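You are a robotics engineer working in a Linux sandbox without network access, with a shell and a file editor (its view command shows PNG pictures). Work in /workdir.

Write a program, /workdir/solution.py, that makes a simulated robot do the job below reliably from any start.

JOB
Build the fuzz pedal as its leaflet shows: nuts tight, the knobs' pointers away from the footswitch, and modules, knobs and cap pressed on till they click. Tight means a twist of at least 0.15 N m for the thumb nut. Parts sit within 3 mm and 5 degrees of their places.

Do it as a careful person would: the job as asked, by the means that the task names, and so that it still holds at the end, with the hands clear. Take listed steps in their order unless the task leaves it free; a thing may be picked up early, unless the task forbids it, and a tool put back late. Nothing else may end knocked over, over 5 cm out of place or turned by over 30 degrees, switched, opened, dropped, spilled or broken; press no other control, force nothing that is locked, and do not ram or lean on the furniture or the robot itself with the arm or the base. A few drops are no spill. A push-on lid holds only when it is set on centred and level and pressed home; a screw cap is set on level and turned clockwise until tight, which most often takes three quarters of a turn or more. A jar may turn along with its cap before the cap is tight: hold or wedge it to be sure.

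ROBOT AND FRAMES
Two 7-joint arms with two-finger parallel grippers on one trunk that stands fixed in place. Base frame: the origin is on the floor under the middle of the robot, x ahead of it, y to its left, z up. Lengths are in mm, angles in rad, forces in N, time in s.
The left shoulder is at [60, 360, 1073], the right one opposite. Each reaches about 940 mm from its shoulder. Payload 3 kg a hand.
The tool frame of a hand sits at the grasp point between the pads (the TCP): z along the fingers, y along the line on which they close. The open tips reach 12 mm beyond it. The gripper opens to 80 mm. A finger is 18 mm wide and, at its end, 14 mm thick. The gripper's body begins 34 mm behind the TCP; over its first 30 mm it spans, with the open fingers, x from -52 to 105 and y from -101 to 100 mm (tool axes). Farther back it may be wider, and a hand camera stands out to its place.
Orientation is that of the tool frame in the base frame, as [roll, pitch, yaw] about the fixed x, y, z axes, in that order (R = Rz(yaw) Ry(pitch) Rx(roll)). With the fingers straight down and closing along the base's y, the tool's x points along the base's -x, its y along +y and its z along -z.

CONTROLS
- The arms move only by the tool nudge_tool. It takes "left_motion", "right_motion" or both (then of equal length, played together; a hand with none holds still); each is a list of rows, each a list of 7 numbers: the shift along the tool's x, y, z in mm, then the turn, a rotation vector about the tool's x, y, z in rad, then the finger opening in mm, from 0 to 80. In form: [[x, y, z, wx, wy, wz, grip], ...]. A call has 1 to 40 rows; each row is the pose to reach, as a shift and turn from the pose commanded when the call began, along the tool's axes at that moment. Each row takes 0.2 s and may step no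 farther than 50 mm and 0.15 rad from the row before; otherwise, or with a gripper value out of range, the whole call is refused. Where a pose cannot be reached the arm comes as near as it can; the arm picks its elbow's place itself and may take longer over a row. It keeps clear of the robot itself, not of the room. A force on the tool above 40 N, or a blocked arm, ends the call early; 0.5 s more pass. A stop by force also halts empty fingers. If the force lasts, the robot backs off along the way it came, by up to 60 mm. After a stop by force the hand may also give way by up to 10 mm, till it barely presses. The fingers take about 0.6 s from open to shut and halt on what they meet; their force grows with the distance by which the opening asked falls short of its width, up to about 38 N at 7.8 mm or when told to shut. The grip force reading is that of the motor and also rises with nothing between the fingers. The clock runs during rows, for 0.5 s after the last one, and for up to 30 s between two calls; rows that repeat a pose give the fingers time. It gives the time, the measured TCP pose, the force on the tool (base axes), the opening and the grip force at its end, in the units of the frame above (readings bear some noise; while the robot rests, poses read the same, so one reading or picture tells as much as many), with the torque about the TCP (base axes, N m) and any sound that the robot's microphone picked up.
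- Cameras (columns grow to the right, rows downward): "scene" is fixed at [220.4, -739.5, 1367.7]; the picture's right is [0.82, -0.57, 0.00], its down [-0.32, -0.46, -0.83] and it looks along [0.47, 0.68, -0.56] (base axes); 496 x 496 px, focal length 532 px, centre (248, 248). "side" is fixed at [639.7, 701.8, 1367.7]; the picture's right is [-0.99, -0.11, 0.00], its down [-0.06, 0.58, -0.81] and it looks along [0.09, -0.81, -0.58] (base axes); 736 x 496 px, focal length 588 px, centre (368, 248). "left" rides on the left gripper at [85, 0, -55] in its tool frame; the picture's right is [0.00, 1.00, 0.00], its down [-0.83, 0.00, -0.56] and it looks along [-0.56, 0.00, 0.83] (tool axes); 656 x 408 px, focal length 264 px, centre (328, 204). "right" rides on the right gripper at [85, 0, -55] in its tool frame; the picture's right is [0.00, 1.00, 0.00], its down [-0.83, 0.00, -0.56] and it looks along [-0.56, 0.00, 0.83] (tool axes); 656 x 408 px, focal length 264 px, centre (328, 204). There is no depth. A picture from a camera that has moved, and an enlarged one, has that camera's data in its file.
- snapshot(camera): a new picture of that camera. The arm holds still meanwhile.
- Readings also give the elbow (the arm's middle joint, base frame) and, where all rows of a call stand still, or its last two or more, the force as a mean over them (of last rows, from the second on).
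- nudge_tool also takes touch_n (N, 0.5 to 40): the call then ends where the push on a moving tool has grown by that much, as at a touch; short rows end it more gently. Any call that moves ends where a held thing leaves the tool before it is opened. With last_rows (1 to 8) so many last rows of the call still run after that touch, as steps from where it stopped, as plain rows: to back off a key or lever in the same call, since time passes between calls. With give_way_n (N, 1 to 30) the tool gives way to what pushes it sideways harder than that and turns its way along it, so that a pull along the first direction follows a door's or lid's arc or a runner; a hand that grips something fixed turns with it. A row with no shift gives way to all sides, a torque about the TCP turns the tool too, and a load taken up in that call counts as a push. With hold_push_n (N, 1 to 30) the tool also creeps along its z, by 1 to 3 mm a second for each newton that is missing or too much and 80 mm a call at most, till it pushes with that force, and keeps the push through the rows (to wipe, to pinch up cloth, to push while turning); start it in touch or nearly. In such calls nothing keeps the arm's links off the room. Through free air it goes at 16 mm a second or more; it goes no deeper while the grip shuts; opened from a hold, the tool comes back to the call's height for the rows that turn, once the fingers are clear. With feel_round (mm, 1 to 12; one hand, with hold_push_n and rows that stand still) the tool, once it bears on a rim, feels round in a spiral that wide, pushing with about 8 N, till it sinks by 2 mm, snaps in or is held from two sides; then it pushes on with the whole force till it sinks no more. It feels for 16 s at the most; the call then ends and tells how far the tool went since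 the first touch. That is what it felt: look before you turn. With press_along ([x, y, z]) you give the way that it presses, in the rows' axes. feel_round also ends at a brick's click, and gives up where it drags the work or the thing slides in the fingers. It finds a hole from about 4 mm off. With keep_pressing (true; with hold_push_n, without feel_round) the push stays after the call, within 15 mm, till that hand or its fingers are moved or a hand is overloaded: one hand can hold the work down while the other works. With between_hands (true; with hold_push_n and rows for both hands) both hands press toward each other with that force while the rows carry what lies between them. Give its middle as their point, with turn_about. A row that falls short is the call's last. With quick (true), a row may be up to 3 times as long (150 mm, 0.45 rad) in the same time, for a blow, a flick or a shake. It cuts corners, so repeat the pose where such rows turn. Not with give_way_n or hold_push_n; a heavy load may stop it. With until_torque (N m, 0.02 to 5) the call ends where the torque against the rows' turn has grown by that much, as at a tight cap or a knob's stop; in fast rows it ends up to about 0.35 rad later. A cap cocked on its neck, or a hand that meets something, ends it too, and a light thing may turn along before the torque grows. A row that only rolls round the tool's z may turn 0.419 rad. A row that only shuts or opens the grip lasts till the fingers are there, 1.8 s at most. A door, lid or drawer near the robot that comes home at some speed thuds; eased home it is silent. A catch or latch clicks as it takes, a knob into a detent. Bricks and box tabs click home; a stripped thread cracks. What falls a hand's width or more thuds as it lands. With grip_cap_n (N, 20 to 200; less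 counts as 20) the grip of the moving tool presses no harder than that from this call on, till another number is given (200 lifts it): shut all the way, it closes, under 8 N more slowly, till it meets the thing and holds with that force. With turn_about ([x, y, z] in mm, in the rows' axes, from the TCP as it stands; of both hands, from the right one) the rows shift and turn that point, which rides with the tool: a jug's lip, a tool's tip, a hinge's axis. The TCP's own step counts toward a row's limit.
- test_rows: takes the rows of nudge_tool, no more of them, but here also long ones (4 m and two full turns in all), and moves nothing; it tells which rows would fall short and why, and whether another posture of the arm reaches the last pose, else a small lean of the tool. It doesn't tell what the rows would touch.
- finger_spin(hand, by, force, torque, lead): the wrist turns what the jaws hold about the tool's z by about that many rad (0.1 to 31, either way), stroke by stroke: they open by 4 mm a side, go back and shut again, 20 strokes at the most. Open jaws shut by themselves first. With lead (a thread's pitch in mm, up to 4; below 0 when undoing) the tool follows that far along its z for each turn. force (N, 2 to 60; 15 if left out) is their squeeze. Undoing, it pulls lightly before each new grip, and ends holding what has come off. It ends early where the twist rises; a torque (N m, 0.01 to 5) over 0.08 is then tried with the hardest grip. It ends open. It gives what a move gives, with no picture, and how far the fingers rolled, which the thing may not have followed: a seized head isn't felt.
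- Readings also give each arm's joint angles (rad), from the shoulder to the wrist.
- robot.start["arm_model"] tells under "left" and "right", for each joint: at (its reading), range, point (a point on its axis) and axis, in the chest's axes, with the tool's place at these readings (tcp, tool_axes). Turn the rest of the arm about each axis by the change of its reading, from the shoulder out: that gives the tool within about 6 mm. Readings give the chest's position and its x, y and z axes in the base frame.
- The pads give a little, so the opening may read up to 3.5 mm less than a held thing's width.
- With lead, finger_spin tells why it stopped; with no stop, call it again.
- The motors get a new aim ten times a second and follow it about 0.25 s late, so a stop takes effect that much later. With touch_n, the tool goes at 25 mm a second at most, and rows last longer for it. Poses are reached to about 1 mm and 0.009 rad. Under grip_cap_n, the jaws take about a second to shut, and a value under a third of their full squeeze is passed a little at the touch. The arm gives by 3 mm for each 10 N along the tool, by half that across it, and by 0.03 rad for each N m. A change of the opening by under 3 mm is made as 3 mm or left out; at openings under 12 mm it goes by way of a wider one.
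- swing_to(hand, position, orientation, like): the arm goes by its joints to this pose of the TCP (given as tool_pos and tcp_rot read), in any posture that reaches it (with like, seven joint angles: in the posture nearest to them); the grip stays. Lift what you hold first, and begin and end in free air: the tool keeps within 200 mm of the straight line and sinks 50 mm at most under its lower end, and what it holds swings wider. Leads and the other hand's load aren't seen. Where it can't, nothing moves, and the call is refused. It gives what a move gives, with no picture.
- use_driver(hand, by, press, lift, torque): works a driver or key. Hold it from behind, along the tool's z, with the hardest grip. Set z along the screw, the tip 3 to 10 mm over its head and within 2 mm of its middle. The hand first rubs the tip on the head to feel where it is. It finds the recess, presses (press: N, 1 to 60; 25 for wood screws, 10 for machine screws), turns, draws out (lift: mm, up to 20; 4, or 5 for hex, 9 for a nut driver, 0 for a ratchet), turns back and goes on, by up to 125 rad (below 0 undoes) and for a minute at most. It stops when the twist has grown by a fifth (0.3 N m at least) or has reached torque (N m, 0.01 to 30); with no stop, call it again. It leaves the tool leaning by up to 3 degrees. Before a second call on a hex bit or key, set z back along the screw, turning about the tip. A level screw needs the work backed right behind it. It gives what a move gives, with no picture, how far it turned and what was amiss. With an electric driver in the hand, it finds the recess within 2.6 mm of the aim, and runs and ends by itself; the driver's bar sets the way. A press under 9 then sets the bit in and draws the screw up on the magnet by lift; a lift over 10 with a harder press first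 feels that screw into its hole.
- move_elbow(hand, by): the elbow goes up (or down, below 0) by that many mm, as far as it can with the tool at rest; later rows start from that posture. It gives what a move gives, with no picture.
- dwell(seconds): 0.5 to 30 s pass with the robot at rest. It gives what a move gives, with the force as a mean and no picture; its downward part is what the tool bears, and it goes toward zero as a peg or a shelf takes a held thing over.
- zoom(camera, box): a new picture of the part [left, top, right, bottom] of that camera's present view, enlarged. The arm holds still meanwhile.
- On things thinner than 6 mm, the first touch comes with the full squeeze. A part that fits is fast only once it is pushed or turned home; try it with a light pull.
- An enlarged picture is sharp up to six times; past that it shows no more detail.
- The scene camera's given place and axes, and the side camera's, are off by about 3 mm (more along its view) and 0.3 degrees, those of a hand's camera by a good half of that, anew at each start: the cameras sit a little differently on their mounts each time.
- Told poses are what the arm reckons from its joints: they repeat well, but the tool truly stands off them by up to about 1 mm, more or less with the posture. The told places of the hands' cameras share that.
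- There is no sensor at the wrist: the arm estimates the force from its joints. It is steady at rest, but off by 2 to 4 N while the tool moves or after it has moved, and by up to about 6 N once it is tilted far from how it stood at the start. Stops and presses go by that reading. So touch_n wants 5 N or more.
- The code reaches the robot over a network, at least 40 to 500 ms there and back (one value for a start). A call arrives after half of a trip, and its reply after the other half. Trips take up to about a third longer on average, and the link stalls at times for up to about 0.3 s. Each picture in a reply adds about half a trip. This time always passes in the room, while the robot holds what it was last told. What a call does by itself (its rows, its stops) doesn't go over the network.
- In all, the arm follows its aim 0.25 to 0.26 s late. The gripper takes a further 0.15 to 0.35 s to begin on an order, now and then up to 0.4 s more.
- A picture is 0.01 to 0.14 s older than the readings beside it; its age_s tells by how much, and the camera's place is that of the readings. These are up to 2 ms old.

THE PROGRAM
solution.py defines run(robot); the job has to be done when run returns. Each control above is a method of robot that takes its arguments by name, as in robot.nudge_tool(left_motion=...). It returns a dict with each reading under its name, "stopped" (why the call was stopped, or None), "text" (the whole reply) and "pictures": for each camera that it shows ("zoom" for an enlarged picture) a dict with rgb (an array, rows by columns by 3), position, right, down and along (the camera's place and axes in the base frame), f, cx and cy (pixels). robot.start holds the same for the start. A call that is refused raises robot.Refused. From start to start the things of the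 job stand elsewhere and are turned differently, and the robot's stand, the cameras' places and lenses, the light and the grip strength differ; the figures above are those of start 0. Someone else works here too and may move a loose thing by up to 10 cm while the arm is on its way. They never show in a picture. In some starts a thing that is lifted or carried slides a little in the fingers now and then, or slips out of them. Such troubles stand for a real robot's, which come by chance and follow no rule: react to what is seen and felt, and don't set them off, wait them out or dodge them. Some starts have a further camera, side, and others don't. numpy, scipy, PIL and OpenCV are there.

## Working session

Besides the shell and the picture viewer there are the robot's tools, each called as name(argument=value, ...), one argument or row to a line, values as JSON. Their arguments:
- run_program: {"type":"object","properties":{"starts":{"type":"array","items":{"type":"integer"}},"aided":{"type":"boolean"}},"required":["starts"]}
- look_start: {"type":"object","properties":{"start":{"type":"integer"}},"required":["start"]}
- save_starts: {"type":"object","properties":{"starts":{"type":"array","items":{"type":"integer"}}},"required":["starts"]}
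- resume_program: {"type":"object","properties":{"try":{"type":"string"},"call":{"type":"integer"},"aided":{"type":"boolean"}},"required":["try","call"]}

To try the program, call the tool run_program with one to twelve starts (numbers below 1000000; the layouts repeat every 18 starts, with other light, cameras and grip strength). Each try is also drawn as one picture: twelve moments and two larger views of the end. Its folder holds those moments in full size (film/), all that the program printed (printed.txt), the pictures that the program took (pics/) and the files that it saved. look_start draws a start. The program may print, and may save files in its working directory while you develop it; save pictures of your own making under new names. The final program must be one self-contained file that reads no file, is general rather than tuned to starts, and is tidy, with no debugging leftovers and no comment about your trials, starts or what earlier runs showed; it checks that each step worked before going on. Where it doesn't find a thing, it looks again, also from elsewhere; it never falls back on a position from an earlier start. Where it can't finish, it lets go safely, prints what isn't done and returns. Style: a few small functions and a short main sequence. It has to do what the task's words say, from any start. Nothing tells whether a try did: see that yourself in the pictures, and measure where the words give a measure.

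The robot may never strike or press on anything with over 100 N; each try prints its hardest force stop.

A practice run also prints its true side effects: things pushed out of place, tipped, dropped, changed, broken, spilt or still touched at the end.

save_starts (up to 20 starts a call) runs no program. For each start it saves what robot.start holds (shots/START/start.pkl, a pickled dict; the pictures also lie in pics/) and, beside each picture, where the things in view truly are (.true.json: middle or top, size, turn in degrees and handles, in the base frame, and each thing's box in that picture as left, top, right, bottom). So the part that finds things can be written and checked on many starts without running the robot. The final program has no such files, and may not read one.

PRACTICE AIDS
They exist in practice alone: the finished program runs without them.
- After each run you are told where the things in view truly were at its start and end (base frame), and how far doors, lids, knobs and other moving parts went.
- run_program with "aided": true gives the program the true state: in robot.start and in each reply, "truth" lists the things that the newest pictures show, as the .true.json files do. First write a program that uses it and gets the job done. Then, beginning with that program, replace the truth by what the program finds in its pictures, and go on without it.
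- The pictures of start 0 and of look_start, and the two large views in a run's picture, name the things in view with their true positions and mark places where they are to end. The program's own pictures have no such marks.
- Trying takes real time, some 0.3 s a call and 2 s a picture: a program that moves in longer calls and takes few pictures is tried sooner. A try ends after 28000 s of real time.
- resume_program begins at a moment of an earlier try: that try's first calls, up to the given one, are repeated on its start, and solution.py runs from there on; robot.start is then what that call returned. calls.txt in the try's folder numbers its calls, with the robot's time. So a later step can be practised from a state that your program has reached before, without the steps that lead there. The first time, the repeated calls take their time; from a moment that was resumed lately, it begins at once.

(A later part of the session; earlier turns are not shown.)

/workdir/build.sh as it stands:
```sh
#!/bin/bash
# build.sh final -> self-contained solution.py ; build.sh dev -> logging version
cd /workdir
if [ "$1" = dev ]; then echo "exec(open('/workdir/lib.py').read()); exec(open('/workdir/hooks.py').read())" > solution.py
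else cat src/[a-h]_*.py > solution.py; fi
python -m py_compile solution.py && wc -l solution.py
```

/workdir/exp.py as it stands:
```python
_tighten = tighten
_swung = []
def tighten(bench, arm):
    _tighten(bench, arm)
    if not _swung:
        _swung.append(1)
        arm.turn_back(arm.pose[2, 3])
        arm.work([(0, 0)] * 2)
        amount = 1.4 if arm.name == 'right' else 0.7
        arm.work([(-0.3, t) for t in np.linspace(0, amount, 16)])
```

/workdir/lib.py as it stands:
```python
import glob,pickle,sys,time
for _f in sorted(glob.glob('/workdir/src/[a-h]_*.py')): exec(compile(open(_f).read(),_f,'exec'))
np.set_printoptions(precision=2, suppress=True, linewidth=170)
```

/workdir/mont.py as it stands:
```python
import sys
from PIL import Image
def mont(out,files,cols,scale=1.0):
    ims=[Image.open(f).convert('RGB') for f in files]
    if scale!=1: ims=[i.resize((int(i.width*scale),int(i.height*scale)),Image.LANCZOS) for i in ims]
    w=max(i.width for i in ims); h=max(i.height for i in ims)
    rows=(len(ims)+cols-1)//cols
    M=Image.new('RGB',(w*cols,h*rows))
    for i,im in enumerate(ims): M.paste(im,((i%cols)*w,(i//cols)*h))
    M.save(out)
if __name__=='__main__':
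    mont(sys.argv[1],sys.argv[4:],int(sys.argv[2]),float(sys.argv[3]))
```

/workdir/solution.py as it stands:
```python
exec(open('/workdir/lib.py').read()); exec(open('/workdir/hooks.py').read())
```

```bash
cd /workdir; rm exp.py; grep -nE "TAKE|TOOK|TROUBLE|SURVEY|survey" runs/060_start66/log.txt | awk -F'[][ ]' '$2>385' | cut -c1-220 | head -40; cat lg.sh
```

```text
448:[391 879s] TROUBLE the lid is not seen where it should be attempt>mount>look_over>see_pedal>refind>required
453:[405 896s] SURVEY mat [752.51 -64.28 747.62] yaw 0.2 lean 0.0
471:[409 925s] TAKE lid [634.12  29.18 778.19]
480:[417 940s] TOOK right w 10 cost 0.04 tilt 0.01 final
485:[421 948s] TAKE nut [859.03  57.69 754.86]
496:[431 969s] TOOK left w 24.2 cost 0.84 tilt 0.43 aside [721.95 130.63 747.63] yaw -30.0 lean 0.0
504:[438 984s] TAKE nut [721.95 130.63 754.12]
513:[446 998s] TOOK left w 24.2 cost 0.02 tilt 0.01 final
566:[494 1131s] TAKE knob [ 644.32 -124.35  755.2 ]
575:[502 1146s] TOOK left w 18.8 cost 0.03 tilt 0.00 final
603:[527 1190s] TAKE knob [ 712.58 -410.88  755.54]
614:[537 1211s] TOOK right w 18.8 cost 0.09 tilt 0.00 final
634:[554 1243s] TAKE knob [858.54 162.36 763.38]
640:[558 1258s] TAKE knob [869.87 157.56 761.01]
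646:[562 1279s] TROUBLE no way to take the knob attempt>mount>put_in>fetch>set_free>required
652:[577 1303s] SURVEY mat [752.51 -64.28 747.62] yaw 0.2 lean 0.0
665:[577 1303s] TAKE knob [859.75 161.87 763.82]
666:[577 1303s] TROUBLE the knob is out of reach attempt>mount>put_in>fetch>take>approach>required
669:[589 1325s] SURVEY mat [752.51 -64.28 747.62] yaw 0.2 lean 0.0
682:[589 1325s] TAKE knob [844.4  163.09 768.56]
689:[594 1360s] TAKE knob [855.46 160.73 761.77]
690:[594 1360s] TROUBLE the knob is out of reach attempt>mount>put_in>fetch>take>approach>required
696:[609 1383s] SURVEY mat [752.51 -64.28 747.62] yaw 0.2 lean 0.0
709:[609 1383s] TAKE knob [765.19 -47.83 757.14]
717:[616 1423s] TROUBLE the knob is not where it was attempt>mount>put_in>fetch>take>approach>look
723:[631 1449s] SURVEY mat [752.51 -64.28 747.62] yaw 0.2 lean 0.0
736:[631 1449s] TAKE knob [842.05 161.57 761.74]
743:[636 1485s] TAKE knob [858.14 160.24 757.17]
744:[636 1485s] TROUBLE the knob is out of reach attempt>mount>put_in>fetch>take>approach>required
750:[651 1510s] SURVEY mat [752.51 -64.28 747.62] yaw 0.2 lean 0.0
763:[651 1510s] TAKE knob [765.1  -28.24 757.21]
769:[656 1546s] TROUBLE the knob is not where it was run>attempt
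#!/bin/bash
# lg.sh run from to [width]
awk -v a=$2 -v b=$3 '{n=substr($1,2)+0} n>=a && n<=b' runs/$1/log.txt | cut -c1-${4:-210} | sed -E "s/ +/ /g; s/\[ /[/g; s/ \]/]/g; s/\{'touch_n': ([0-9]+)\}/t\1/; s/stopped in row ([0-9]+) \((left|right) hand\):/r\1/"
```

View /workdir/runs/060_start66/film.png

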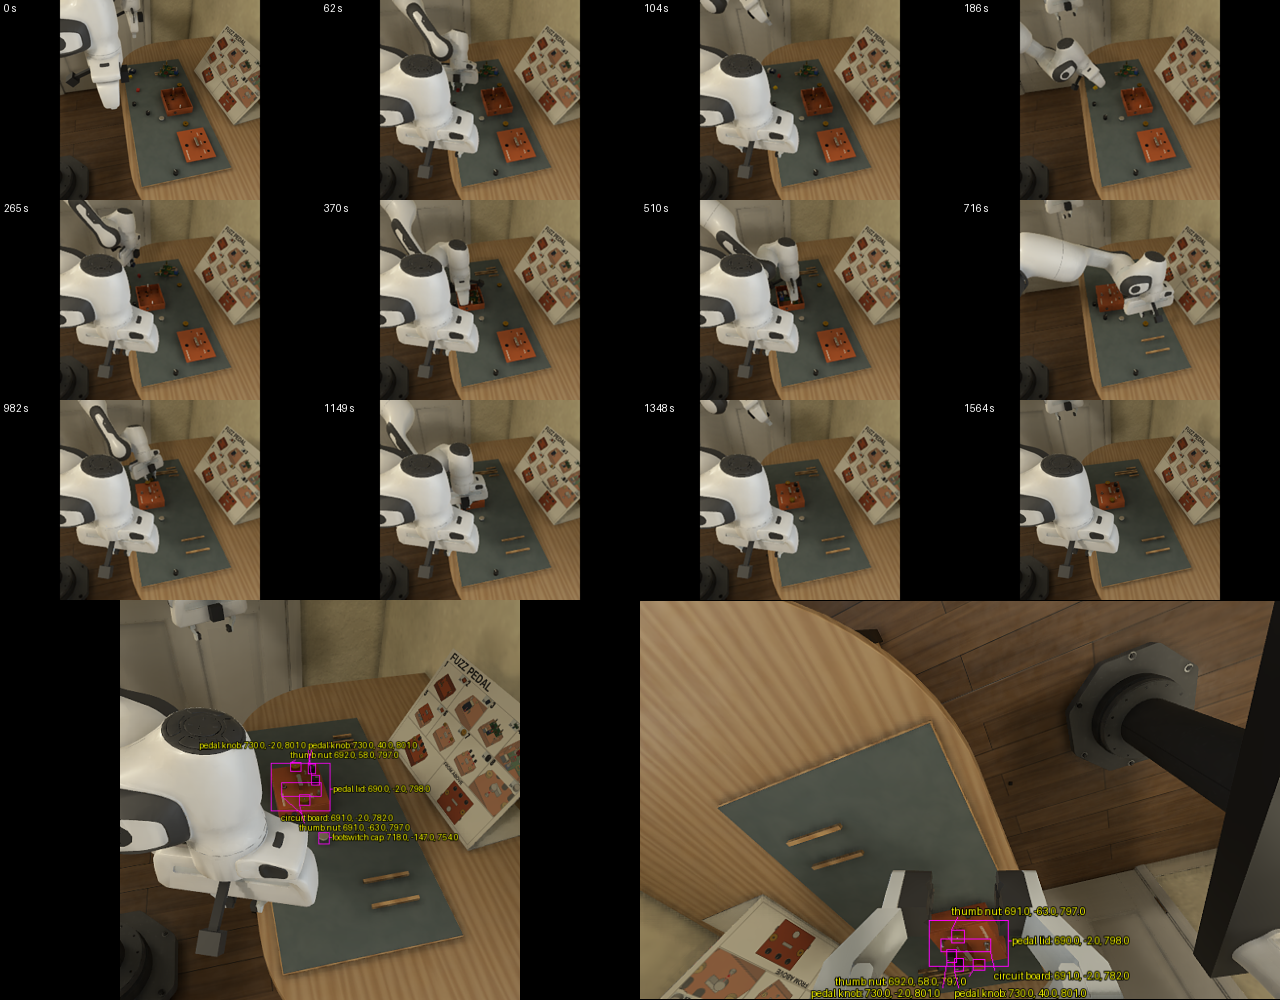

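```bash
cd /workdir; grep -E "TAKE|TOOK" runs/060_start66/log.txt | head -14 | cut -c1-160; ./lg.sh 060_start66 385 406 200; cat src/f_plan.py
```

```text
[16 20s] TAKE red [639.45  67.35 754.52]
[25 64s] TOOK left w 16 cost 1.68 tilt 0.42 aside [661.82 175.46 747.62] yaw -150.0 lean 0.0
[33 82s] TAKE yellow [612.57 183.37 753.93]
[51 112s] TAKE knob [ 661.32 -100.72  754.19]
[60 167s] TOOK right w 18.8 cost 0.01 tilt 0.01 aside [ 647.68 -124.58  747.63] yaw 30.0 lean 0.0
[67 180s] TAKE yellow [629.84  86.24 754.29]
[75 195s] TOOK right w 16 cost 1.53 tilt 0.42 aside [602.08  85.29 766.62] yaw 0.0 lean 180.0
[83 213s] TAKE case [808.26 -64.74 774.74]
[92 230s] TOOK right w 3.2 cost 0.01 tilt 0.00 final
[96 242s] TAKE battery [626.74 232.33 756.63]
[106 263s] TOOK left w 26.4 cost 0.10 tilt 0.00 final
[123 293s] TAKE board [837.11 177.02 777.59]
[132 311s] TOOK left w 7.7 cost 0.12 tilt 0.00 aside [753.11 250.72 747.62] yaw 180.0 lean 0.0
[139 324s] TAKE board [751.61 250.72 769.62]
[385 867s] work 14 d 0.0 t -1.57 q -1.76>-3.18 [692.9 49.8 805.8] F [-1.9 -1.5 -1.2] T -0.11 32.5 (-93.0, 71.0, 797.0)
[386 869s] work 2 d 0.0 t 0.00 q -3.18>-3.18 [692.6 50. 805.5] F [-1. -0.5 0.3] T -0.34 22.6 (-93.0, 71.0, 797.0)
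[387 873s] work 16 d -0.3 t 1.40 q -3.18>-1.91 [692.1 49.3 805.6] F [-0.9 -1.7 1.2] T 0.28 22.6 (-159.0, 59.0, 797.0)
[388 874s] r 2 [691.96 49.31 805.73] e [-0.1 0. 0.1] [1. 1. -10.] F [-2.9 -0.1 0.6] g 26.6 26.6 q 
[389 877s] r 8 [692.16 49.51 850.83] e [0.2 0.2 0.1] [-1. -0. -9.] F [-0.8 0.7 -0.7] g 26.6 26.6 q 
[390 879s] r 6 [691.96 48.31 853.73] e [0.02 0.5 0.95] [-1. -5. -3.] F [-2.6 1.6 0.3] g 26.6 26.6 q 
[391 879s] REFIND FAILED shut case best 0.21 [688.15 -12.64 786.89] yaw -1.7 lean 0.1 d [0. 0. 0.] [-0. -0. -0.] | T [53.1 -42.7 -19.9] yaw -69 tilt 0
[391 879s] TROUBLE the lid is not seen where it should be attempt>mount>look_over>see_pedal>refind>required
[392 882s] r 4 [691.99 48.42 900.4] e [-0.2 0.2 0.4] [0. 0. 0.] F [-1.8 -1.3 1.6] g 26.6 26.6 q 
[393 884s] r 4 [691.59 48.32 959.8] e [-0.4 -0.1 -0.2] [1. -2. -5.] F [-2. 0.3 1.5] g 80.0 79.5 q 
[394 888s] r 15 [638.89 -240.18 1059.7] e [-1.11 -0.18 -0.3] [-1. -3. -2.] F [-3.7 -0.9 1.9] g 80.0 79.5 q [0.3 -0. -0.1 -0.4 0.2 -2.6]
[400 896s] l 21 [639.98 239.68 1060.03] e [-0.02 -0.32 0.03] [2. -3. 3.] F [-4.3 0.9 -2.2] g 80.0 80.0 q [0.1 -0. 0.1 -0.4 0.2 -2.6]
[405 896s] SURVEY mat [752.51 -64.28 747.62] yaw 0.2 lean 0.0
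[405 896s] case [634.07 28.5 775.81] yaw -68.5 lean 0.1 True
[405 896s] board [634.63 27.11 781.85] yaw -68.5 lean 0.1 True
[405 896s] battery [657.99 71.34 762.36] yaw -68.5 lean 0.1 True
[405 896s] red [659.47 21.33 771.11] yaw -109.2 lean 179.9 True
[405 896s] lid [634.08 28.5 778.11] yaw -68.5 lean 0.1 True
[405 896s] nut [691.12 48.86 796.25] yaw -38.5 lean 0.1 True
[405 896s] yellow [620.41 5.91 771.18] yaw 111.5 lean 0.1 True
[405 896s] nut [859.03 57.69 754.86] yaw 7.2 lean 0.4 
[405 896s] cap [718.54 -147.96 753.22] yaw -2.2 lean 0.1 
[405 896s] knob [712.58 -410.88 755.54] yaw 111.1 lean 0.4 
[405 896s] knob [644.32 -124.35 755.2] yaw 32.6 lean 0.2 
[405 896s] knob [858.54 162.36 763.38] yaw -149.2 lean 100.0 
[406 919s] l 21 [540.52 430.02 999.68] e [0.52 0.02 -0.32] [-1. 1. 2.] F [-3.2 -0.2 -1.8] g 80.0 80.0 q [-0.1 -0.1 -0.1 -0. 0.9 -1.3]


# ---------------------------------------------------------------- planning

Grasp = namedtuple("Grasp", "pose width cost tilt")
Plan = namedtuple("Plan", "cost arm grasp goal final", defaults=[False])


def cheapest(plans):
    return min(plans, key=lambda plan: plan.cost, default=None)


def grips(point, angles, width, bites, most=-1, cost=0.0):
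    """Ways to close on a point of a part, at angles to its x axis or (None) along its z axis.

    The fingertips pass the point by one of the bites; most is the tilt for which the pedal leaves room."""
    hands = [frame(point, (np.pi / 2, 0, 0)) if angle is None else hand_pose(point, np.radians(angle - 90))
             for angle in angles]
    return [(hand @ half, width, bites, most, cost + 0.1 * (most < 0)) for hand in hands for half in spins(2)]


ALL_ROUND = range(0, 180, 15)
MODULE_GRIPS = [grip for angle, width, most in ((90, 16, 0), (0, 12.1, -1), (None, 19, -1))
                for grip in grips((0, 0, 9.5), [angle], width, (1.5, 0, -1.5, -3), most)]
GRIPS = {"case": grips((-58.4, 0, 33), [0], 3.2, (6,), 0.3) + grips((-58.4, -32, 33), [0], 3.2, (6,), 0.3, 0.4),
         "battery": grips((-1, 0, 13), [90], 26.4, (2,), 0) + grips((0, 0, 13), [0], 48, (5,))
         + grips((-16, 0, 13), [90], 26.4, (3, 0), cost=0.5) + grips((13, 0, 13), [90], 26.4, (3, 0), cost=0.5),
         "board": grips((*SWITCH, 15), [90], 18, (2,), 0.15) + grips((*SWITCH, 32), ALL_ROUND[::2], 12, (5,))
         + [grip for shaft in SHAFTS for grip in grips((*shaft, 29), ALL_ROUND[::2], 7.7, (7,))],
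         "red": MODULE_GRIPS, "yellow": MODULE_GRIPS,
         "lid": grips((2, 0, 14), [0], 10, (7, 4), 0.3) + grips((2, 0, 14), [90], 40, (7, 4), 0.3, 0.1),
         "nut": grips((0, 0, 8.5), ALL_ROUND[::2], 24.2, (2.5, 1), 0)
         + grips((0, 0, 6), ALL_ROUND[::2], 24.2, (2, 1), cost=0.2),
         "knob": grips((0, 0, 8.25), ALL_ROUND, 18.8, (4, 0.5, -2), 0) + grips((0, 0, 8.25), [None], 16.5, (3, 0)),
         "cap": grips((0, 0, 6.6), ALL_ROUND, 24.1, (3, -0.5), 0)}
TILTS = (0, 0.15, -0.15, 0.3, -0.3, 0.42, -0.42, 0.55, -0.55)
STEEPEST = 0.85
# The lean from which a part rights itself when let go.
SAFE_LEAN = dict.fromkeys(["battery", "red", "yellow", "nut", "cap"], 0.31) | {"knob": 0.45}


def grasps(part, direct):
    """Poses of the hand on a part, in the part's frame."""
    for square, width, bites, most, cost in GRIPS[part.kind]:
        sides = [side for side in (square @ quarter for quarter in QUARTERS) if (part.pose @ side)[2, 2] < -0.4]
        for side, tilt, (rank, bite) in product(sides, TILTS, enumerate(bites)):
            if abs(tilt) <= most or not direct:
                pose = side @ frame(turn=(0, tilt, 0)) @ frame((0, 0, bite - TIP))
                if not PALM.nears(apply(inverse(pose), part.shape.corners), 3):
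                    yield Grasp(pose, width, cost + 0.15 * rank + 0.5 * abs(tilt), tilt)


def has_room(hand, gap, relief, margin=2):
    return (relief.clearance(apply(hand, finger_points(gap)), margin) > 0.45 * margin
            and relief.clearance(apply(hand, PALM.filling), 3 * margin) > 3)


def opening_for(part, grasp):
    return grasp.width + (PLAY / 2 if part.wedged else PLAY)


def picks(bench, part, relief, direct=False):
    """The ways to take a part up from where it lies."""
    pose = relief.settle(part)
    for grasp, arm in product(grasps(part, direct), bench.arms):
        hand = pose @ grasp.pose
        effort = arm.effort(hand)
        if effort < 1.2 and has_room(hand, opening_for(part, grasp), relief, 0 if part.wedged else 2):
            change = 0.1 * min(angle_between(arm.pose, hand), 1) if arm is bench.active else 0.15
            tight = not has_room(hand, grasp.width + (PLAY if part.wedged else 16), relief)
            yield Plan(effort + grasp.cost + change + 0.3 * tight, arm, grasp, None)


def plan_direct(bench, part, seat):
    """The best way to bring a part to a pose with a single grasp, if there is one."""
    found, relief = [], bench.relief(part)
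    for plan, twin in product(picks(bench, part, relief, True), part.twins):
        hand = seat @ twin @ plan.grasp.pose
        effort = plan.arm.effort(hand)
        if effort < 0.8 and relief.clearance(apply(hand, PALM.filling), 6) > 2:
            swing = abs(plan.arm.wrist_turn(hand) - plan.arm.wrist_turn(part.pose @ plan.grasp.pose))
            found.append(plan._replace(cost=plan.cost + effort + 0.03 * swing, goal=seat @ twin, final=True))
    return cheapest(found)


def toppled(grasp):
    """The turn of a part that is tipped onto its next side, with the hand's camera going over the top."""
    return inverse(grasp.pose @ frame(turn=(0, np.pi / 2 - grasp.tilt, 0)))


def stand_ups(bench, part, relief):
    """The picks after which a part can be stood upright, or laid on its side if it is upside down.

    Each has the part's new turn as its goal."""
    for plan in picks(bench, part, relief):
        for goal in [toppled(plan.grasp)] if part.inverted else part.ends:
            hand = goal @ plan.grasp.pose
            lean = np.linalg.norm(tilt_of(hand)) - STEEPEST
            if lean < SAFE_LEAN.get(part.kind, 0) and (lean < -0.2 or hand[2, 0] > 0):
                yield plan._replace(cost=plan.cost + 3 * max(0, lean), goal=goal)


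def is_ready(bench, part, relief):
    """Whether a part can be taken just as it has to be held over each of its places in the pedal."""
    plans = [plan for plan in picks(bench, part, relief, True) if plan.cost < 0.6]
    return all(any(plan.arm.effort(seat.pose @ twin @ plan.grasp.pose) < 0.7 for plan in plans for twin in part.twins)
               for seat in bench.reserved if seat.kind == part.kind)


def can_stand_up(bench, part, relief):
    return any(stand_ups(bench, part, relief))


def free_spots(bench, part, arm, relief):
    """Places on the bare mat with room for a part and the fingers round it, the handiest first."""
    grid = np.stack(np.meshgrid(np.arange(-150, 151, 15), np.arange(-345, 346, 15), 0), axis=-1).reshape(-1, 3)
    spots = apply(bench.mat.pose, grid)
    spots = spots[relief.under(spots, int(min(part.shape.radius + 16, 40))) < spots[:, 2] + 1]
    stretch = np.linalg.norm((spots - arm.shoulder)[:, :2], axis=1)
    return spots[np.argsort(np.linalg.norm(spots - part.middle, axis=1) + 3 * (stretch - 700).clip(0))]


def let_down(shape, pose, grasp):
    """A part as near to a resting pose as the hand can put it."""
    tilt, ground = tilt_of(pose @ grasp), apply(pose, shape.corners)[:, 2].min()
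    leaning = turned(pose, unit(tilt) * min(0, STEEPEST - np.linalg.norm(tilt)))
    return resting(shape, leaning, np.r_[apply(pose, shape.middle)[:2], ground])


def landings(bench, part, plan, relief, count):
    """The plan with its goal on each of the handiest free spots, in every turn that the hand can reach."""
    arm, grasp = plan.arm, plan.grasp.pose
    turn = arm.wrist_turn(part.pose @ grasp)
    for spot in free_spots(bench, part, arm, relief)[:count]:
        goals = [resting(part.shape, spin @ plan.goal, spot) for spin in spins(12)]
        for goal in sorted(goals, key=lambda goal: abs(arm.wrist_turn(goal @ grasp) - turn)):
            hand = let_down(part.shape, goal, grasp) @ grasp
            if (arm.effort(hand) < 1.2 and np.abs(relief.under(apply(goal, part.shape.filling), 6) - spot[2]).max() < 1
                    and has_room(hand, plan.grasp.width + PLAY, relief)):
                yield plan._replace(goal=goal)


def find_room(bench, part, plans, suits):
    """One of the plans with a free spot for its goal, where the part then lies so that it suits."""
    relief = bench.relief(part, also=bench.reserved)
    for (count, stride), plan in product(((25, 1), (200, 11)), sorted(plans, key=lambda plan: plan.cost)[:6]):
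        for landing in islice(landings(bench, part, plan, relief, count), 0, 30 * stride, stride):
            if suits(bench, part.at(landing.goal), relief):
                return landing
    return None


def plan_aside(bench, part):
    """The best way to put a part on a free spot: ready to be mounted or, failing that, ready to be stood up."""
    relief = bench.relief(part)
    shifts = (plan._replace(goal=squared(part.pose)) for plan in picks(bench, part, relief))
    return (find_room(bench, part, stand_ups(bench, part, relief), can_stand_up if part.inverted else is_ready)
            or find_room(bench, part, shifts, can_stand_up))


def finished_pedal(pose):
    parts = [Part(kind, pose @ level(place)) for kind, seat in SEATS.items() for place in seat.places]
    return [Part("case", pose), *parts]


def route_to(case, goal):
    """Copies of the case along its way to a goal."""
    turn = turn_of(inverse(case.pose) @ goal)
    return [Part("case", shifted(case.pose @ frame(turn=share * turn), share * (goal - case.pose)[:3, 3]))
            for share in np.linspace(0.1, 1, 7)]


def in_the_way(bench, route):
    swept = Relief(bench.mat, route)
    return [part for part in bench.loose()
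            if swept.under(apply(part.pose, part.shape.filling), 8).max() > bench.mat.pose[2, 3] + 20]


def plan_route(bench, goals):
    """The way of the case to that one of the goals for which there is the least to clear."""
    routes = [route_to(bench.first("case"), goal) for goal in goals]
    return min(routes, key=lambda route: sum(part.shape.radius + 20 for part in in_the_way(bench, route)))


def to_clear(bench, route):
    """The parts in the way of the case, and those that the pedal would hem in at its end."""
    pedal, parts = finished_pedal(route[-1].pose), in_the_way(bench, route)
    for part in bench.loose():
        if part not in parts and np.linalg.norm(part.middle - pedal[0].middle) < 200:
            relief = Relief(bench.mat, pedal + [other for other in bench.loose() if other is not part])
            if not any(plan.cost < 1.1 for plan in stand_ups(bench, part, relief)):
                parts.append(part)
    return parts
```

```bash
cd /workdir; ./build.sh final; awk 'length>120' solution.py | wc -l; python -m pyflakes solution.py 2>/dev/null; grep -nE "open\(|pickle|truth|print\(" solution.py; cp solution.py solution_061.py
```

```text
1588 solution.py
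0
1585:        print(f"Stopped: {reason}. Not done:", ", ".join(kind for kind, _ in to_mount) or "putting the pedal back")
```

run_program(
  starts=[78,79,80,81,82,83,84,85,86,87,88,89],
)

```text
start 78: the program ran to its end; ended at 1083 s after 588 calls; force stops 0; side effects: none; picture: runs/061_start78/film.png
truly, at the start (base frame, mm): nine volt battery middle [759.0, 325.0, 757.0], turned 164.0 degrees; circuit board middle [628.0, 312.0, 770.0], turned 165.0 degrees; pedal lid middle [823.0, -259.0, 767.0], turned -90.0 degrees; red clipping module middle [665.0, -45.0, 754.0], turned -180.0 degrees; yellow clipping module middle [606.0, 158.0, 754.0], turned -155.0 degrees; thumb nut middle [834.0, 137.0, 754.0], turned -150.0 degrees; thumb nut middle [644.0, -197.0, 754.0], turned 175.0 degrees; pedal knob middle [625.0, -263.0, 756.0], turned -113.0 degrees; pedal knob middle [616.0, -47.0, 756.0], turned -179.0 degrees; pedal knob middle [732.0, -277.0, 756.0], turned -64.0 degrees; footswitch cap middle [784.0, -153.0, 754.0], turned -23.0 degrees; pedal board middle [753.0, -14.0, 748.0], turned -90.0 degrees; pedal case middle [808.0, -14.0, 776.0], turned -90.0 degrees
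truly, at the end (base frame, mm): nine volt battery middle [777.0, 24.0, 763.0], turned -90.0 degrees; circuit board middle [809.0, -15.0, 782.0], turned -90.0 degrees; pedal lid middle [807.0, -14.0, 798.0], turned -90.0 degrees; red clipping module middle [823.0, 6.0, 771.0], turned -90.0 degrees; yellow clipping module middle [823.0, -36.0, 771.0], turned -90.0 degrees; thumb nut middle [809.0, -75.0, 797.0], turned 160.0 degrees; thumb nut middle [809.0, 46.0, 797.0], turned 160.0 degrees; pedal knob middle [847.0, 27.0, 801.0], turned -91.0 degrees; pedal knob middle [847.0, -57.0, 801.0], turned -91.0 degrees; pedal knob middle [847.0, -15.0, 801.0], turned -89.0 degrees; footswitch cap middle [770.0, -15.0, 801.0], turned 5.0 degrees

start 79: the program ran to its end; ended at 1425 s after 646 calls; force stops 2, the hardest at 40 N; side effects: none; picture: runs/061_start79/film.png
truly, at the start (base frame, mm): nine volt battery middle [749.0, 367.0, 757.0], turned -31.0 degrees; circuit board middle [898.0, 339.0, 776.0], turned 3.0 degrees; pedal lid middle [640.0, 94.0, 759.0], turned -173.0 degrees; red clipping module middle [873.0, 230.0, 754.0], turned 71.0 degrees; yellow clipping module middle [678.0, -2.0, 754.0], turned 53.0 degrees; thumb nut middle [617.0, -111.0, 754.0], turned 166.0 degrees; thumb nut middle [600.0, 380.0, 754.0], turned -8.0 degrees; pedal knob middle [869.0, -29.0, 756.0], turned 91.0 degrees; pedal knob middle [718.0, -3.0, 756.0], turned 127.0 degrees; pedal knob middle [752.0, -245.0, 756.0], turned 179.0 degrees; footswitch cap middle [632.0, -34.0, 754.0], turned -31.0 degrees; pedal board middle [753.0, 86.0, 748.0], turned -90.0 degrees
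truly, at the end (base frame, mm): nine volt battery middle [777.0, 125.0, 763.0], turned -90.0 degrees; circuit board middle [809.0, 86.0, 782.0], turned -90.0 degrees; pedal lid middle [808.0, 86.0, 798.0], turned -90.0 degrees; red clipping module middle [824.0, 107.0, 771.0], turned -90.0 degrees; yellow clipping module middle [824.0, 65.0, 771.0], turned -90.0 degrees; thumb nut middle [809.0, 26.0, 797.0], turned 122.0 degrees; thumb nut middle [810.0, 147.0, 797.0], turned -75.0 degrees; pedal knob middle [848.0, 44.0, 801.0], turned -91.0 degrees; pedal knob middle [848.0, 128.0, 801.0], turned -90.0 degrees; pedal knob middle [848.0, 86.0, 801.0], turned -90.0 degrees; footswitch cap middle [771.0, 87.0, 801.0], turned 7.0 degrees
truly, parts that move: brown carton left bottom flap turns from 90 (shut) to 0 (open) degrees: 0 at the start, 0 to 0 on the way, 0 at the end; brown carton back bottom flap turns from 90 (shut) to 0 (open) degrees: 0 at the start, 0 to 0 on the way, 0 at the end

start 80: the program ran to its end; ended at 937 s after 477 calls; force stops 0; side effects: none; picture: runs/061_start80/film.png
truly, at the start (base frame, mm): nine volt battery middle [652.0, 439.0, 757.0], turned -86.0 degrees; circuit board middle [763.0, 397.0, 770.0], turned -39.0 degrees; pedal lid middle [803.0, -165.0, 767.0], turned -59.0 degrees; red clipping module middle [630.0, 33.0, 754.0], turned -73.0 degrees; yellow clipping module middle [696.0, 33.0, 754.0], turned -115.0 degrees; thumb nut middle [847.0, 231.0, 754.0], turned -39.0 degrees; thumb nut middle [609.0, 176.0, 754.0], turned -1.0 degrees; pedal knob middle [610.0, -149.0, 756.0], turned 158.0 degrees; pedal knob middle [641.0, -83.0, 756.0], turned 70.0 degrees; pedal knob middle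 [695.0, -296.0, 751.0], turned 38.0 degrees; footswitch cap middle [689.0, -30.0, 754.0], turned -22.0 degrees; pedal board middle [753.0, 86.0, 748.0], turned -90.0 degrees
truly, at the end (base frame, mm): nine volt battery middle [777.0, 123.0, 763.0], turned -90.0 degrees; circuit board middle [809.0, 85.0, 782.0], turned -90.0 degrees; pedal lid middle [807.0, 85.0, 798.0], turned -90.0 degrees; red clipping module middle [824.0, 106.0, 771.0], turned -90.0 degrees; yellow clipping module middle [824.0, 64.0, 771.0], turned -90.0 degrees; thumb nut middle [809.0, 24.0, 797.0], turned -105.0 degrees; thumb nut middle [809.0, 145.0, 797.0], turned -38.0 degrees; pedal knob middle [848.0, 127.0, 801.0], turned -89.0 degrees; pedal knob middle [848.0, 85.0, 801.0], turned -92.0 degrees; pedal knob middle [848.0, 43.0, 801.0], turned -91.0 degrees; footswitch cap middle [771.0, 85.0, 801.0], turned -17.0 degrees

start 81: the program ran to its end; ended at 1058 s after 555 calls; force stops 0; side effects: none; picture: runs/061_start81/film.png
truly, at the start (base frame, mm): nine volt battery middle [661.0, 270.0, 757.0], turned 98.0 degrees; circuit board middle [780.0, 296.0, 770.0], turned 13.0 degrees; pedal lid middle [823.0, -309.0, 767.0], turned -90.0 degrees; red clipping module middle [854.0, 97.0, 754.0], turned 66.0 degrees; yellow clipping module middle [635.0, -108.0, 754.0], turned -20.0 degrees; thumb nut middle [600.0, 272.0, 754.0], turned -46.0 degrees; thumb nut middle [759.0, -207.0, 754.0], turned -98.0 degrees; pedal knob middle [687.0, -193.0, 756.0], turned -53.0 degrees; pedal knob middle [620.0, -218.0, 756.0], turned -27.0 degrees; pedal knob middle [697.0, -453.0, 749.0], turned 180.0 degrees; footswitch cap middle [842.0, 42.0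, 754.0], turned 5.0 degrees; pedal board middle [753.0, -64.0, 748.0], turned -90.0 degrees; pedal case middle [808.0, -64.0, 776.0], turned -90.0 degrees
truly, at the end (base frame, mm): nine volt battery middle [777.0, -26.0, 763.0], turned -89.0 degrees; circuit board middle [808.0, -64.0, 782.0], turned -90.0 degrees; pedal lid middle [806.0, -64.0, 798.0], turned -90.0 degrees; red clipping module middle [823.0, -43.0, 771.0], turned -90.0 degrees; yellow clipping module middle [823.0, -85.0, 771.0], turned -90.0 degrees; thumb nut middle [809.0, -125.0, 797.0], turned -102.0 degrees; thumb nut middle [809.0, -4.0, 797.0], turned -102.0 degrees; pedal knob middle [847.0, -22.0, 801.0], turned -88.0 degrees; pedal knob middle [847.0, -64.0, 801.0], turned -91.0 degrees; pedal knob middle [847.0, -106.0, 801.0], turned -91.0 degrees; footswitch cap middle [770.0, -64.0, 801.0], turned 5.0 degrees

start 82: the program ran to its end; ended at 957 s after 487 calls; force stops 0; side effects: none; picture: runs/061_start82/film.png
truly, at the start (base frame, mm): nine volt battery middle [644.0, 217.0, 757.0], turned -70.0 degrees; circuit board middle [773.0, 241.0, 770.0], turned 22.0 degrees; pedal lid middle [823.0, -359.0, 767.0], turned -90.0 degrees; red clipping module middle [646.0, -99.0, 754.0], turned 158.0 degrees; yellow clipping module middle [649.0, -154.0, 754.0], turned 3.0 degrees; thumb nut middle [671.0, -358.0, 754.0], turned 38.0 degrees; thumb nut middle [606.0, -4.0, 754.0], turned 3.0 degrees; pedal knob middle [852.0, -8.0, 756.0], turned 155.0 degrees; pedal knob middle [691.0, -193.0, 756.0], turned -22.0 degrees; pedal knob middle [717.0, -394.0, 756.0], turned 19.0 degrees; footswitch cap middle [606.0, 65.0, 754.0], turned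 -95.0 degrees; pedal board middle [753.0, -114.0, 748.0], turned -90.0 degrees; pedal case middle [808.0, -114.0, 776.0], turned -90.0 degrees
truly, at the end (base frame, mm): nine volt battery middle [777.0, -75.0, 763.0], turned -90.0 degrees; circuit board middle [808.0, -113.0, 782.0], turned -90.0 degrees; pedal lid middle [806.0, -112.0, 798.0], turned -90.0 degrees; red clipping module middle [822.0, -92.0, 771.0], turned 90.0 degrees; yellow clipping module middle [822.0, -134.0, 771.0], turned -91.0 degrees; thumb nut middle [809.0, -52.0, 797.0], turned 55.0 degrees; thumb nut middle [808.0, -173.0, 797.0], turned -17.0 degrees; pedal knob middle [846.0, -155.0, 801.0], turned -89.0 degrees; pedal knob middle [846.0, -71.0, 801.0], turned -91.0 degrees; pedal knob middle [846.0, -113.0, 801.0], turned -91.0 degrees; footswitch cap middle [769.0, -113.0, 801.0], turned -88.0 degrees

start 83: the program ran to its end; ended at 977 s after 436 calls; force stops 0; side effects: none; picture: runs/061_start83/film.png
truly, at the start (base frame, mm): nine volt battery middle [818.0, 388.0, 757.0], turned 32.0 degrees; circuit board middle [825.0, 281.0, 778.0], turned -90.0 degrees; pedal lid middle [755.0, -180.0, 766.0], turned 7.0 degrees; red clipping module middle [637.0, 33.0, 754.0], turned -66.0 degrees; yellow clipping module middle [745.0, 267.0, 754.0], turned -160.0 degrees; thumb nut middle [614.0, 127.0, 754.0], turned -69.0 degrees; thumb nut middle [617.0, 327.0, 754.0], turned -45.0 degrees; pedal knob middle [650.0, -152.0, 756.0], turned 94.0 degrees; pedal knob middle [609.0, -24.0, 756.0], turned -147.0 degrees; pedal knob middle [693.0, -306.0, 756.0], turned -37.0 degrees; footswitch cap middle [659.0, -81.0, 754.0], turned 95.0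 degrees; pedal board middle [753.0, 36.0, 748.0], turned -90.0 degrees; pedal case middle [808.0, 36.0, 776.0], turned -90.0 degrees
truly, at the end (base frame, mm): nine volt battery middle [777.0, 73.0, 763.0], turned -90.0 degrees; circuit board middle [809.0, 36.0, 782.0], turned -90.0 degrees; pedal lid middle [808.0, 36.0, 798.0], turned -90.0 degrees; red clipping module middle [824.0, 57.0, 771.0], turned 90.0 degrees; yellow clipping module middle [824.0, 15.0, 771.0], turned -91.0 degrees; thumb nut middle [809.0, -25.0, 797.0], turned -101.0 degrees; thumb nut middle [809.0, 96.0, 797.0], turned -103.0 degrees; pedal knob middle [848.0, -7.0, 801.0], turned -90.0 degrees; pedal knob middle [848.0, 77.0, 801.0], turned -89.0 degrees; pedal knob middle [848.0, 35.0, 801.0], turned -91.0 degrees; footswitch cap middle [771.0, 36.0, 801.0], turned 90.0 degrees

start 84: the program ran to its end; ended at 1286 s after 605 calls; force stops 0; side effects: none; picture: runs/061_start84/film.png
truly, at the start (base frame, mm): nine volt battery middle [627.0, 233.0, 757.0], turned 57.0 degrees; circuit board middle [839.0, 177.0, 778.0], turned 53.0 degrees; pedal lid middle [823.0, -309.0, 767.0], turned -90.0 degrees; red clipping module middle [641.0, 67.0, 754.0], turned -20.0 degrees; yellow clipping module middle [615.0, 184.0, 754.0], turned 107.0 degrees; thumb nut middle [861.0, 57.0, 754.0], turned -41.0 degrees; thumb nut middle [815.0, -200.0, 754.0], turned 0.0 degrees; pedal knob middle [608.0, -29.0, 756.0], turned -137.0 degrees; pedal knob middle [663.0, -100.0, 756.0], turned -57.0 degrees; pedal knob middle [712.0, -410.0, 756.0], turned 23.0 degrees; footswitch cap middle [718.0, -147.0, 754.0], turned -123.0 degrees; pedal board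 middle [753.0, -64.0, 748.0], turned -90.0 degrees; pedal case middle [808.0, -64.0, 776.0], turned -90.0 degrees
truly, at the end (base frame, mm): nine volt battery middle [778.0, -27.0, 763.0], turned -90.0 degrees; circuit board middle [809.0, -65.0, 782.0], turned -90.0 degrees; pedal lid middle [808.0, -64.0, 798.0], turned -90.0 degrees; red clipping module middle [823.0, -44.0, 771.0], turned -90.0 degrees; yellow clipping module middle [823.0, -86.0, 771.0], turned -90.0 degrees; thumb nut middle [810.0, -125.0, 797.0], turned -164.0 degrees; thumb nut middle [810.0, -4.0, 797.0], turned -18.0 degrees; pedal knob middle [847.0, -107.0, 801.0], turned -89.0 degrees; pedal knob middle [847.0, -23.0, 801.0], turned -91.0 degrees; pedal knob middle [847.0, -65.0, 801.0], turned -90.0 degrees; footswitch cap middle [770.0, -65.0, 801.0], turned -95.0 degrees

start 85: the program ran to its end; ended at 1159 s after 586 calls; force stops 5, the hardest at 40 N; side effects: none; picture: runs/061_start85/film.png
truly, at the start (base frame, mm): nine volt battery middle [688.0, 335.0, 757.0], turned -1.0 degrees; circuit board middle [828.0, 247.0, 778.0], turned 163.0 degrees; pedal lid middle [823.0, -259.0, 767.0], turned -90.0 degrees; red clipping module middle [607.0, 19.0, 754.0], turned -17.0 degrees; yellow clipping module middle [615.0, -87.0, 754.0], turned 73.0 degrees; thumb nut middle [689.0, -164.0, 754.0], turned -161.0 degrees; thumb nut middle [805.0, -144.0, 754.0], turned -174.0 degrees; pedal knob middle [716.0, -118.0, 756.0], turned 6.0 degrees; pedal knob middle [663.0, -268.0, 756.0], turned 85.0 degrees; pedal knob middle [733.0, -318.0, 756.0], turned -90.0 degrees; footswitch cap middle [600.0, -212.0, 754.0], turned 126.0 degrees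; pedal board middle [753.0, -14.0, 748.0], turned -90.0 degrees; pedal case middle [808.0, -14.0, 776.0], turned -90.0 degrees
truly, at the end (base frame, mm): nine volt battery middle [777.0, 22.0, 763.0], turned -90.0 degrees; circuit board middle [810.0, -15.0, 782.0], turned -90.0 degrees; pedal lid middle [807.0, -15.0, 798.0], turned -90.0 degrees; red clipping module middle [824.0, 6.0, 771.0], turned -89.0 degrees; yellow clipping module middle [824.0, -36.0, 771.0], turned 90.0 degrees; thumb nut middle [809.0, 46.0, 797.0], turned -149.0 degrees; thumb nut middle [810.0, -75.0, 797.0], turned 159.0 degrees; pedal knob middle [848.0, -15.0, 801.0], turned -89.0 degrees; pedal knob middle [848.0, -57.0, 801.0], turned -89.0 degrees; pedal knob middle [848.0, 27.0, 801.0], turned -89.0 degrees; footswitch cap middle [771.0, -15.0, 801.0], turned 124.0 degrees

start 86: the program ran to its end; ended at 1041 s after 553 calls; force stops 0; side effects: none; picture: runs/061_start86/film.png
truly, at the start (base frame, mm): nine volt battery middle [677.0, 290.0, 757.0], turned -16.0 degrees; circuit board middle [765.0, 392.0, 770.0], turned -93.0 degrees; pedal lid middle [823.0, -209.0, 767.0], turned -90.0 degrees; red clipping module middle [604.0, 61.0, 754.0], turned 155.0 degrees; yellow clipping module middle [632.0, 177.0, 754.0], turned -30.0 degrees; thumb nut middle [636.0, -100.0, 754.0], turned 163.0 degrees; thumb nut middle [608.0, -37.0, 754.0], turned -105.0 degrees; pedal knob middle [681.0, -82.0, 756.0], turned 73.0 degrees; pedal knob middle [799.0, -87.0, 756.0], turned 151.0 degrees; pedal knob middle [647.0, -287.0, 756.0], turned 143.0 degrees; footswitch cap middle [677.0, -167.0, 754.0], turned 39.0 degrees; pedal board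 middle [753.0, 36.0, 748.0], turned -90.0 degrees; pedal case middle [808.0, 36.0, 776.0], turned -90.0 degrees
truly, at the end (base frame, mm): nine volt battery middle [776.0, 73.0, 763.0], turned -90.0 degrees; circuit board middle [807.0, 35.0, 782.0], turned -90.0 degrees; pedal lid middle [806.0, 36.0, 798.0], turned -90.0 degrees; red clipping module middle [822.0, 56.0, 771.0], turned 90.0 degrees; yellow clipping module middle [822.0, 14.0, 771.0], turned 90.0 degrees; thumb nut middle [808.0, 96.0, 797.0], turned -18.0 degrees; thumb nut middle [808.0, -25.0, 797.0], turned -144.0 degrees; pedal knob middle [845.0, -7.0, 801.0], turned -92.0 degrees; pedal knob middle [846.0, 35.0, 801.0], turned -89.0 degrees; pedal knob middle [846.0, 77.0, 801.0], turned -89.0 degrees; footswitch cap middle [769.0, 36.0, 801.0], turned 70.0 degrees

start 87: the program ran to its end; ended at 1192 s after 630 calls; force stops 0; side effects: none; picture: runs/061_start87/film.png
truly, at the start (base frame, mm): nine volt battery middle [760.0, 367.0, 757.0], turned -94.0 degrees; circuit board middle [879.0, 382.0, 777.0], turned -102.0 degrees; pedal lid middle [793.0, -99.0, 765.0], turned 177.0 degrees; red clipping module middle [770.0, 302.0, 754.0], turned 140.0 degrees; yellow clipping module middle [859.0, 249.0, 754.0], turned -8.0 degrees; thumb nut middle [660.0, 72.0, 754.0], turned 136.0 degrees; thumb nut middle [697.0, -4.0, 754.0], turned -18.0 degrees; pedal knob middle [606.0, 110.0, 756.0], turned -138.0 degrees; pedal knob middle [659.0, -67.0, 756.0], turned 54.0 degrees; pedal knob middle [768.0, -247.0, 756.0], turned -94.0 degrees; footswitch cap middle [617.0, -129.0, 754.0], turned -177.0 degrees; pedal board middle [753.0, 86.0, 748.0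], turned -90.0 degrees; pedal case middle [808.0, 86.0, 776.0], turned -90.0 degrees
truly, at the end (base frame, mm): nine volt battery middle [775.0, 124.0, 763.0], turned -89.0 degrees; circuit board middle [807.0, 86.0, 782.0], turned -89.0 degrees; pedal lid middle [806.0, 86.0, 798.0], turned -89.0 degrees; red clipping module middle [821.0, 107.0, 771.0], turned 91.0 degrees; yellow clipping module middle [821.0, 65.0, 771.0], turned 90.0 degrees; thumb nut middle [808.0, 26.0, 797.0], turned -23.0 degrees; thumb nut middle [807.0, 147.0, 797.0], turned -46.0 degrees; pedal knob middle [845.0, 87.0, 801.0], turned -88.0 degrees; pedal knob middle [846.0, 45.0, 801.0], turned -91.0 degrees; pedal knob middle [845.0, 129.0, 801.0], turned -89.0 degrees; footswitch cap middle [768.0, 86.0, 801.0], turned -179.0 degrees

start 88: the program ran to its end; ended at 919 s after 432 calls; force stops 0; side effects: none; picture: runs/061_start88/film.png
truly, at the start (base frame, mm): nine volt battery middle [677.0, 204.0, 757.0], turned 133.0 degrees; circuit board middle [797.0, 270.0, 770.0], turned 130.0 degrees; pedal lid middle [823.0, -319.0, 767.0], turned 127.0 degrees; red clipping module middle [612.0, 152.0, 754.0], turned -91.0 degrees; yellow clipping module middle [848.0, 96.0, 754.0], turned -90.0 degrees; thumb nut middle [705.0, -280.0, 754.0], turned -3.0 degrees; thumb nut middle [785.0, -180.0, 754.0], turned -167.0 degrees; pedal knob middle [604.0, 7.0, 756.0], turned -59.0 degrees; pedal knob middle [647.0, -245.0, 756.0], turned -101.0 degrees; pedal knob middle [659.0, -381.0, 756.0], turned 170.0 degrees; footswitch cap middle [598.0, -157.0, 754.0], turned 127.0 degrees; pedal board middle [753.0, -64.0, 748.0], turned -90.0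 degrees; pedal case middle [808.0, -64.0, 776.0], turned -90.0 degrees
truly, at the end (base frame, mm): nine volt battery middle [777.0, -27.0, 763.0], turned -90.0 degrees; circuit board middle [808.0, -66.0, 782.0], turned -90.0 degrees; pedal lid middle [808.0, -65.0, 798.0], turned -90.0 degrees; red clipping module middle [823.0, -45.0, 771.0], turned 90.0 degrees; yellow clipping module middle [823.0, -87.0, 771.0], turned -90.0 degrees; thumb nut middle [809.0, -5.0, 797.0], turned -13.0 degrees; thumb nut middle [809.0, -126.0, 797.0], turned 157.0 degrees; pedal knob middle [847.0, -108.0, 801.0], turned -91.0 degrees; pedal knob middle [847.0, -24.0, 801.0], turned -89.0 degrees; pedal knob middle [847.0, -66.0, 801.0], turned -88.0 degrees; footswitch cap middle [770.0, -66.0, 801.0], turned 165.0 degrees

start 89: the program ran to its end; ended at 915 s after 496 calls; force stops 2, the hardest at 40 N; side effects: none; picture: runs/061_start89/film.png
truly, at the start (base frame, mm): nine volt battery middle [720.0, 295.0, 757.0], turned -89.0 degrees; circuit board middle [864.0, 326.0, 777.0], turned 104.0 degrees; pedal lid middle [837.0, -147.0, 765.0], turned 2.0 degrees; red clipping module middle [613.0, 263.0, 754.0], turned 47.0 degrees; yellow clipping module middle [607.0, -93.0, 754.0], turned -15.0 degrees; thumb nut middle [621.0, 338.0, 754.0], turned 79.0 degrees; thumb nut middle [660.0, -195.0, 754.0], turned 76.0 degrees; pedal knob middle [618.0, -307.0, 756.0], turned 143.0 degrees; pedal knob middle [608.0, -135.0, 756.0], turned 44.0 degrees; pedal knob middle [739.0, -324.0, 756.0], turned 135.0 degrees; footswitch cap middle [617.0, 15.0, 754.0], turned 98.0 degrees; pedal board middle [753.0, 36.0, 748.0], turned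 -90.0 degrees
truly, at the end (base frame, mm): nine volt battery middle [778.0, 73.0, 763.0], turned -90.0 degrees; circuit board middle [810.0, 36.0, 782.0], turned -91.0 degrees; pedal lid middle [809.0, 36.0, 798.0], turned -90.0 degrees; red clipping module middle [824.0, 57.0, 771.0], turned 89.0 degrees; yellow clipping module middle [824.0, 15.0, 771.0], turned -91.0 degrees; thumb nut middle [810.0, -25.0, 797.0], turned 7.0 degrees; thumb nut middle [810.0, 96.0, 797.0], turned 69.0 degrees; pedal knob middle [848.0, 36.0, 801.0], turned -90.0 degrees; pedal knob middle [849.0, 78.0, 801.0], turned -90.0 degrees; pedal knob middle [847.0, -6.0, 801.0], turned -90.0 degrees; footswitch cap middle [771.0, 37.0, 801.0], turned 30.0 degrees
```

```bash
cd /workdir; python mont.py v/a.jpg 4 0.5 $(for i in $(seq 78 89); do ls runs/061_start$i/pics/*zoom.png | tail -1; done); for i in $(seq 78 89); do echo "$i snapshots $(grep -c snapshot runs/061_start$i/calls.txt) printed: $(cat runs/061_start$i/printed.txt | wc -c) : $(grep snapshot runs/061_start$i/calls.txt | awk '{print $1}' | tr '\n' ' ')"; done; ls runs/061_start78; head -5 runs/061_start78/calls.txt
```

```text
78 snapshots 2 printed: 0 : 4 12 
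79 snapshots 6 printed: 0 : 4 12 110 116 502 508 
80 snapshots 4 printed: 0 : 4 12 26 32 
81 snapshots 2 printed: 0 : 4 12 
82 snapshots 2 printed: 0 : 4 12 
83 snapshots 2 printed: 0 : 4 12 
84 snapshots 2 printed: 0 : 4 12 
85 snapshots 4 printed: 0 : 4 12 75 81 
86 snapshots 6 printed: 0 : 4 12 251 257 477 483 
87 snapshots 2 printed: 0 : 4 12 
88 snapshots 4 printed: 0 : 4 12 26 32 
89 snapshots 2 printed: 0 : 4 12 
calls.txt
film
film.png
pics
printed.txt
solution.py
1 4.6 s nudge_tool
2 7.2 s nudge_tool
3 7.3 s zoom
4 8.4 s snapshot
5 8.6 s zoom
```

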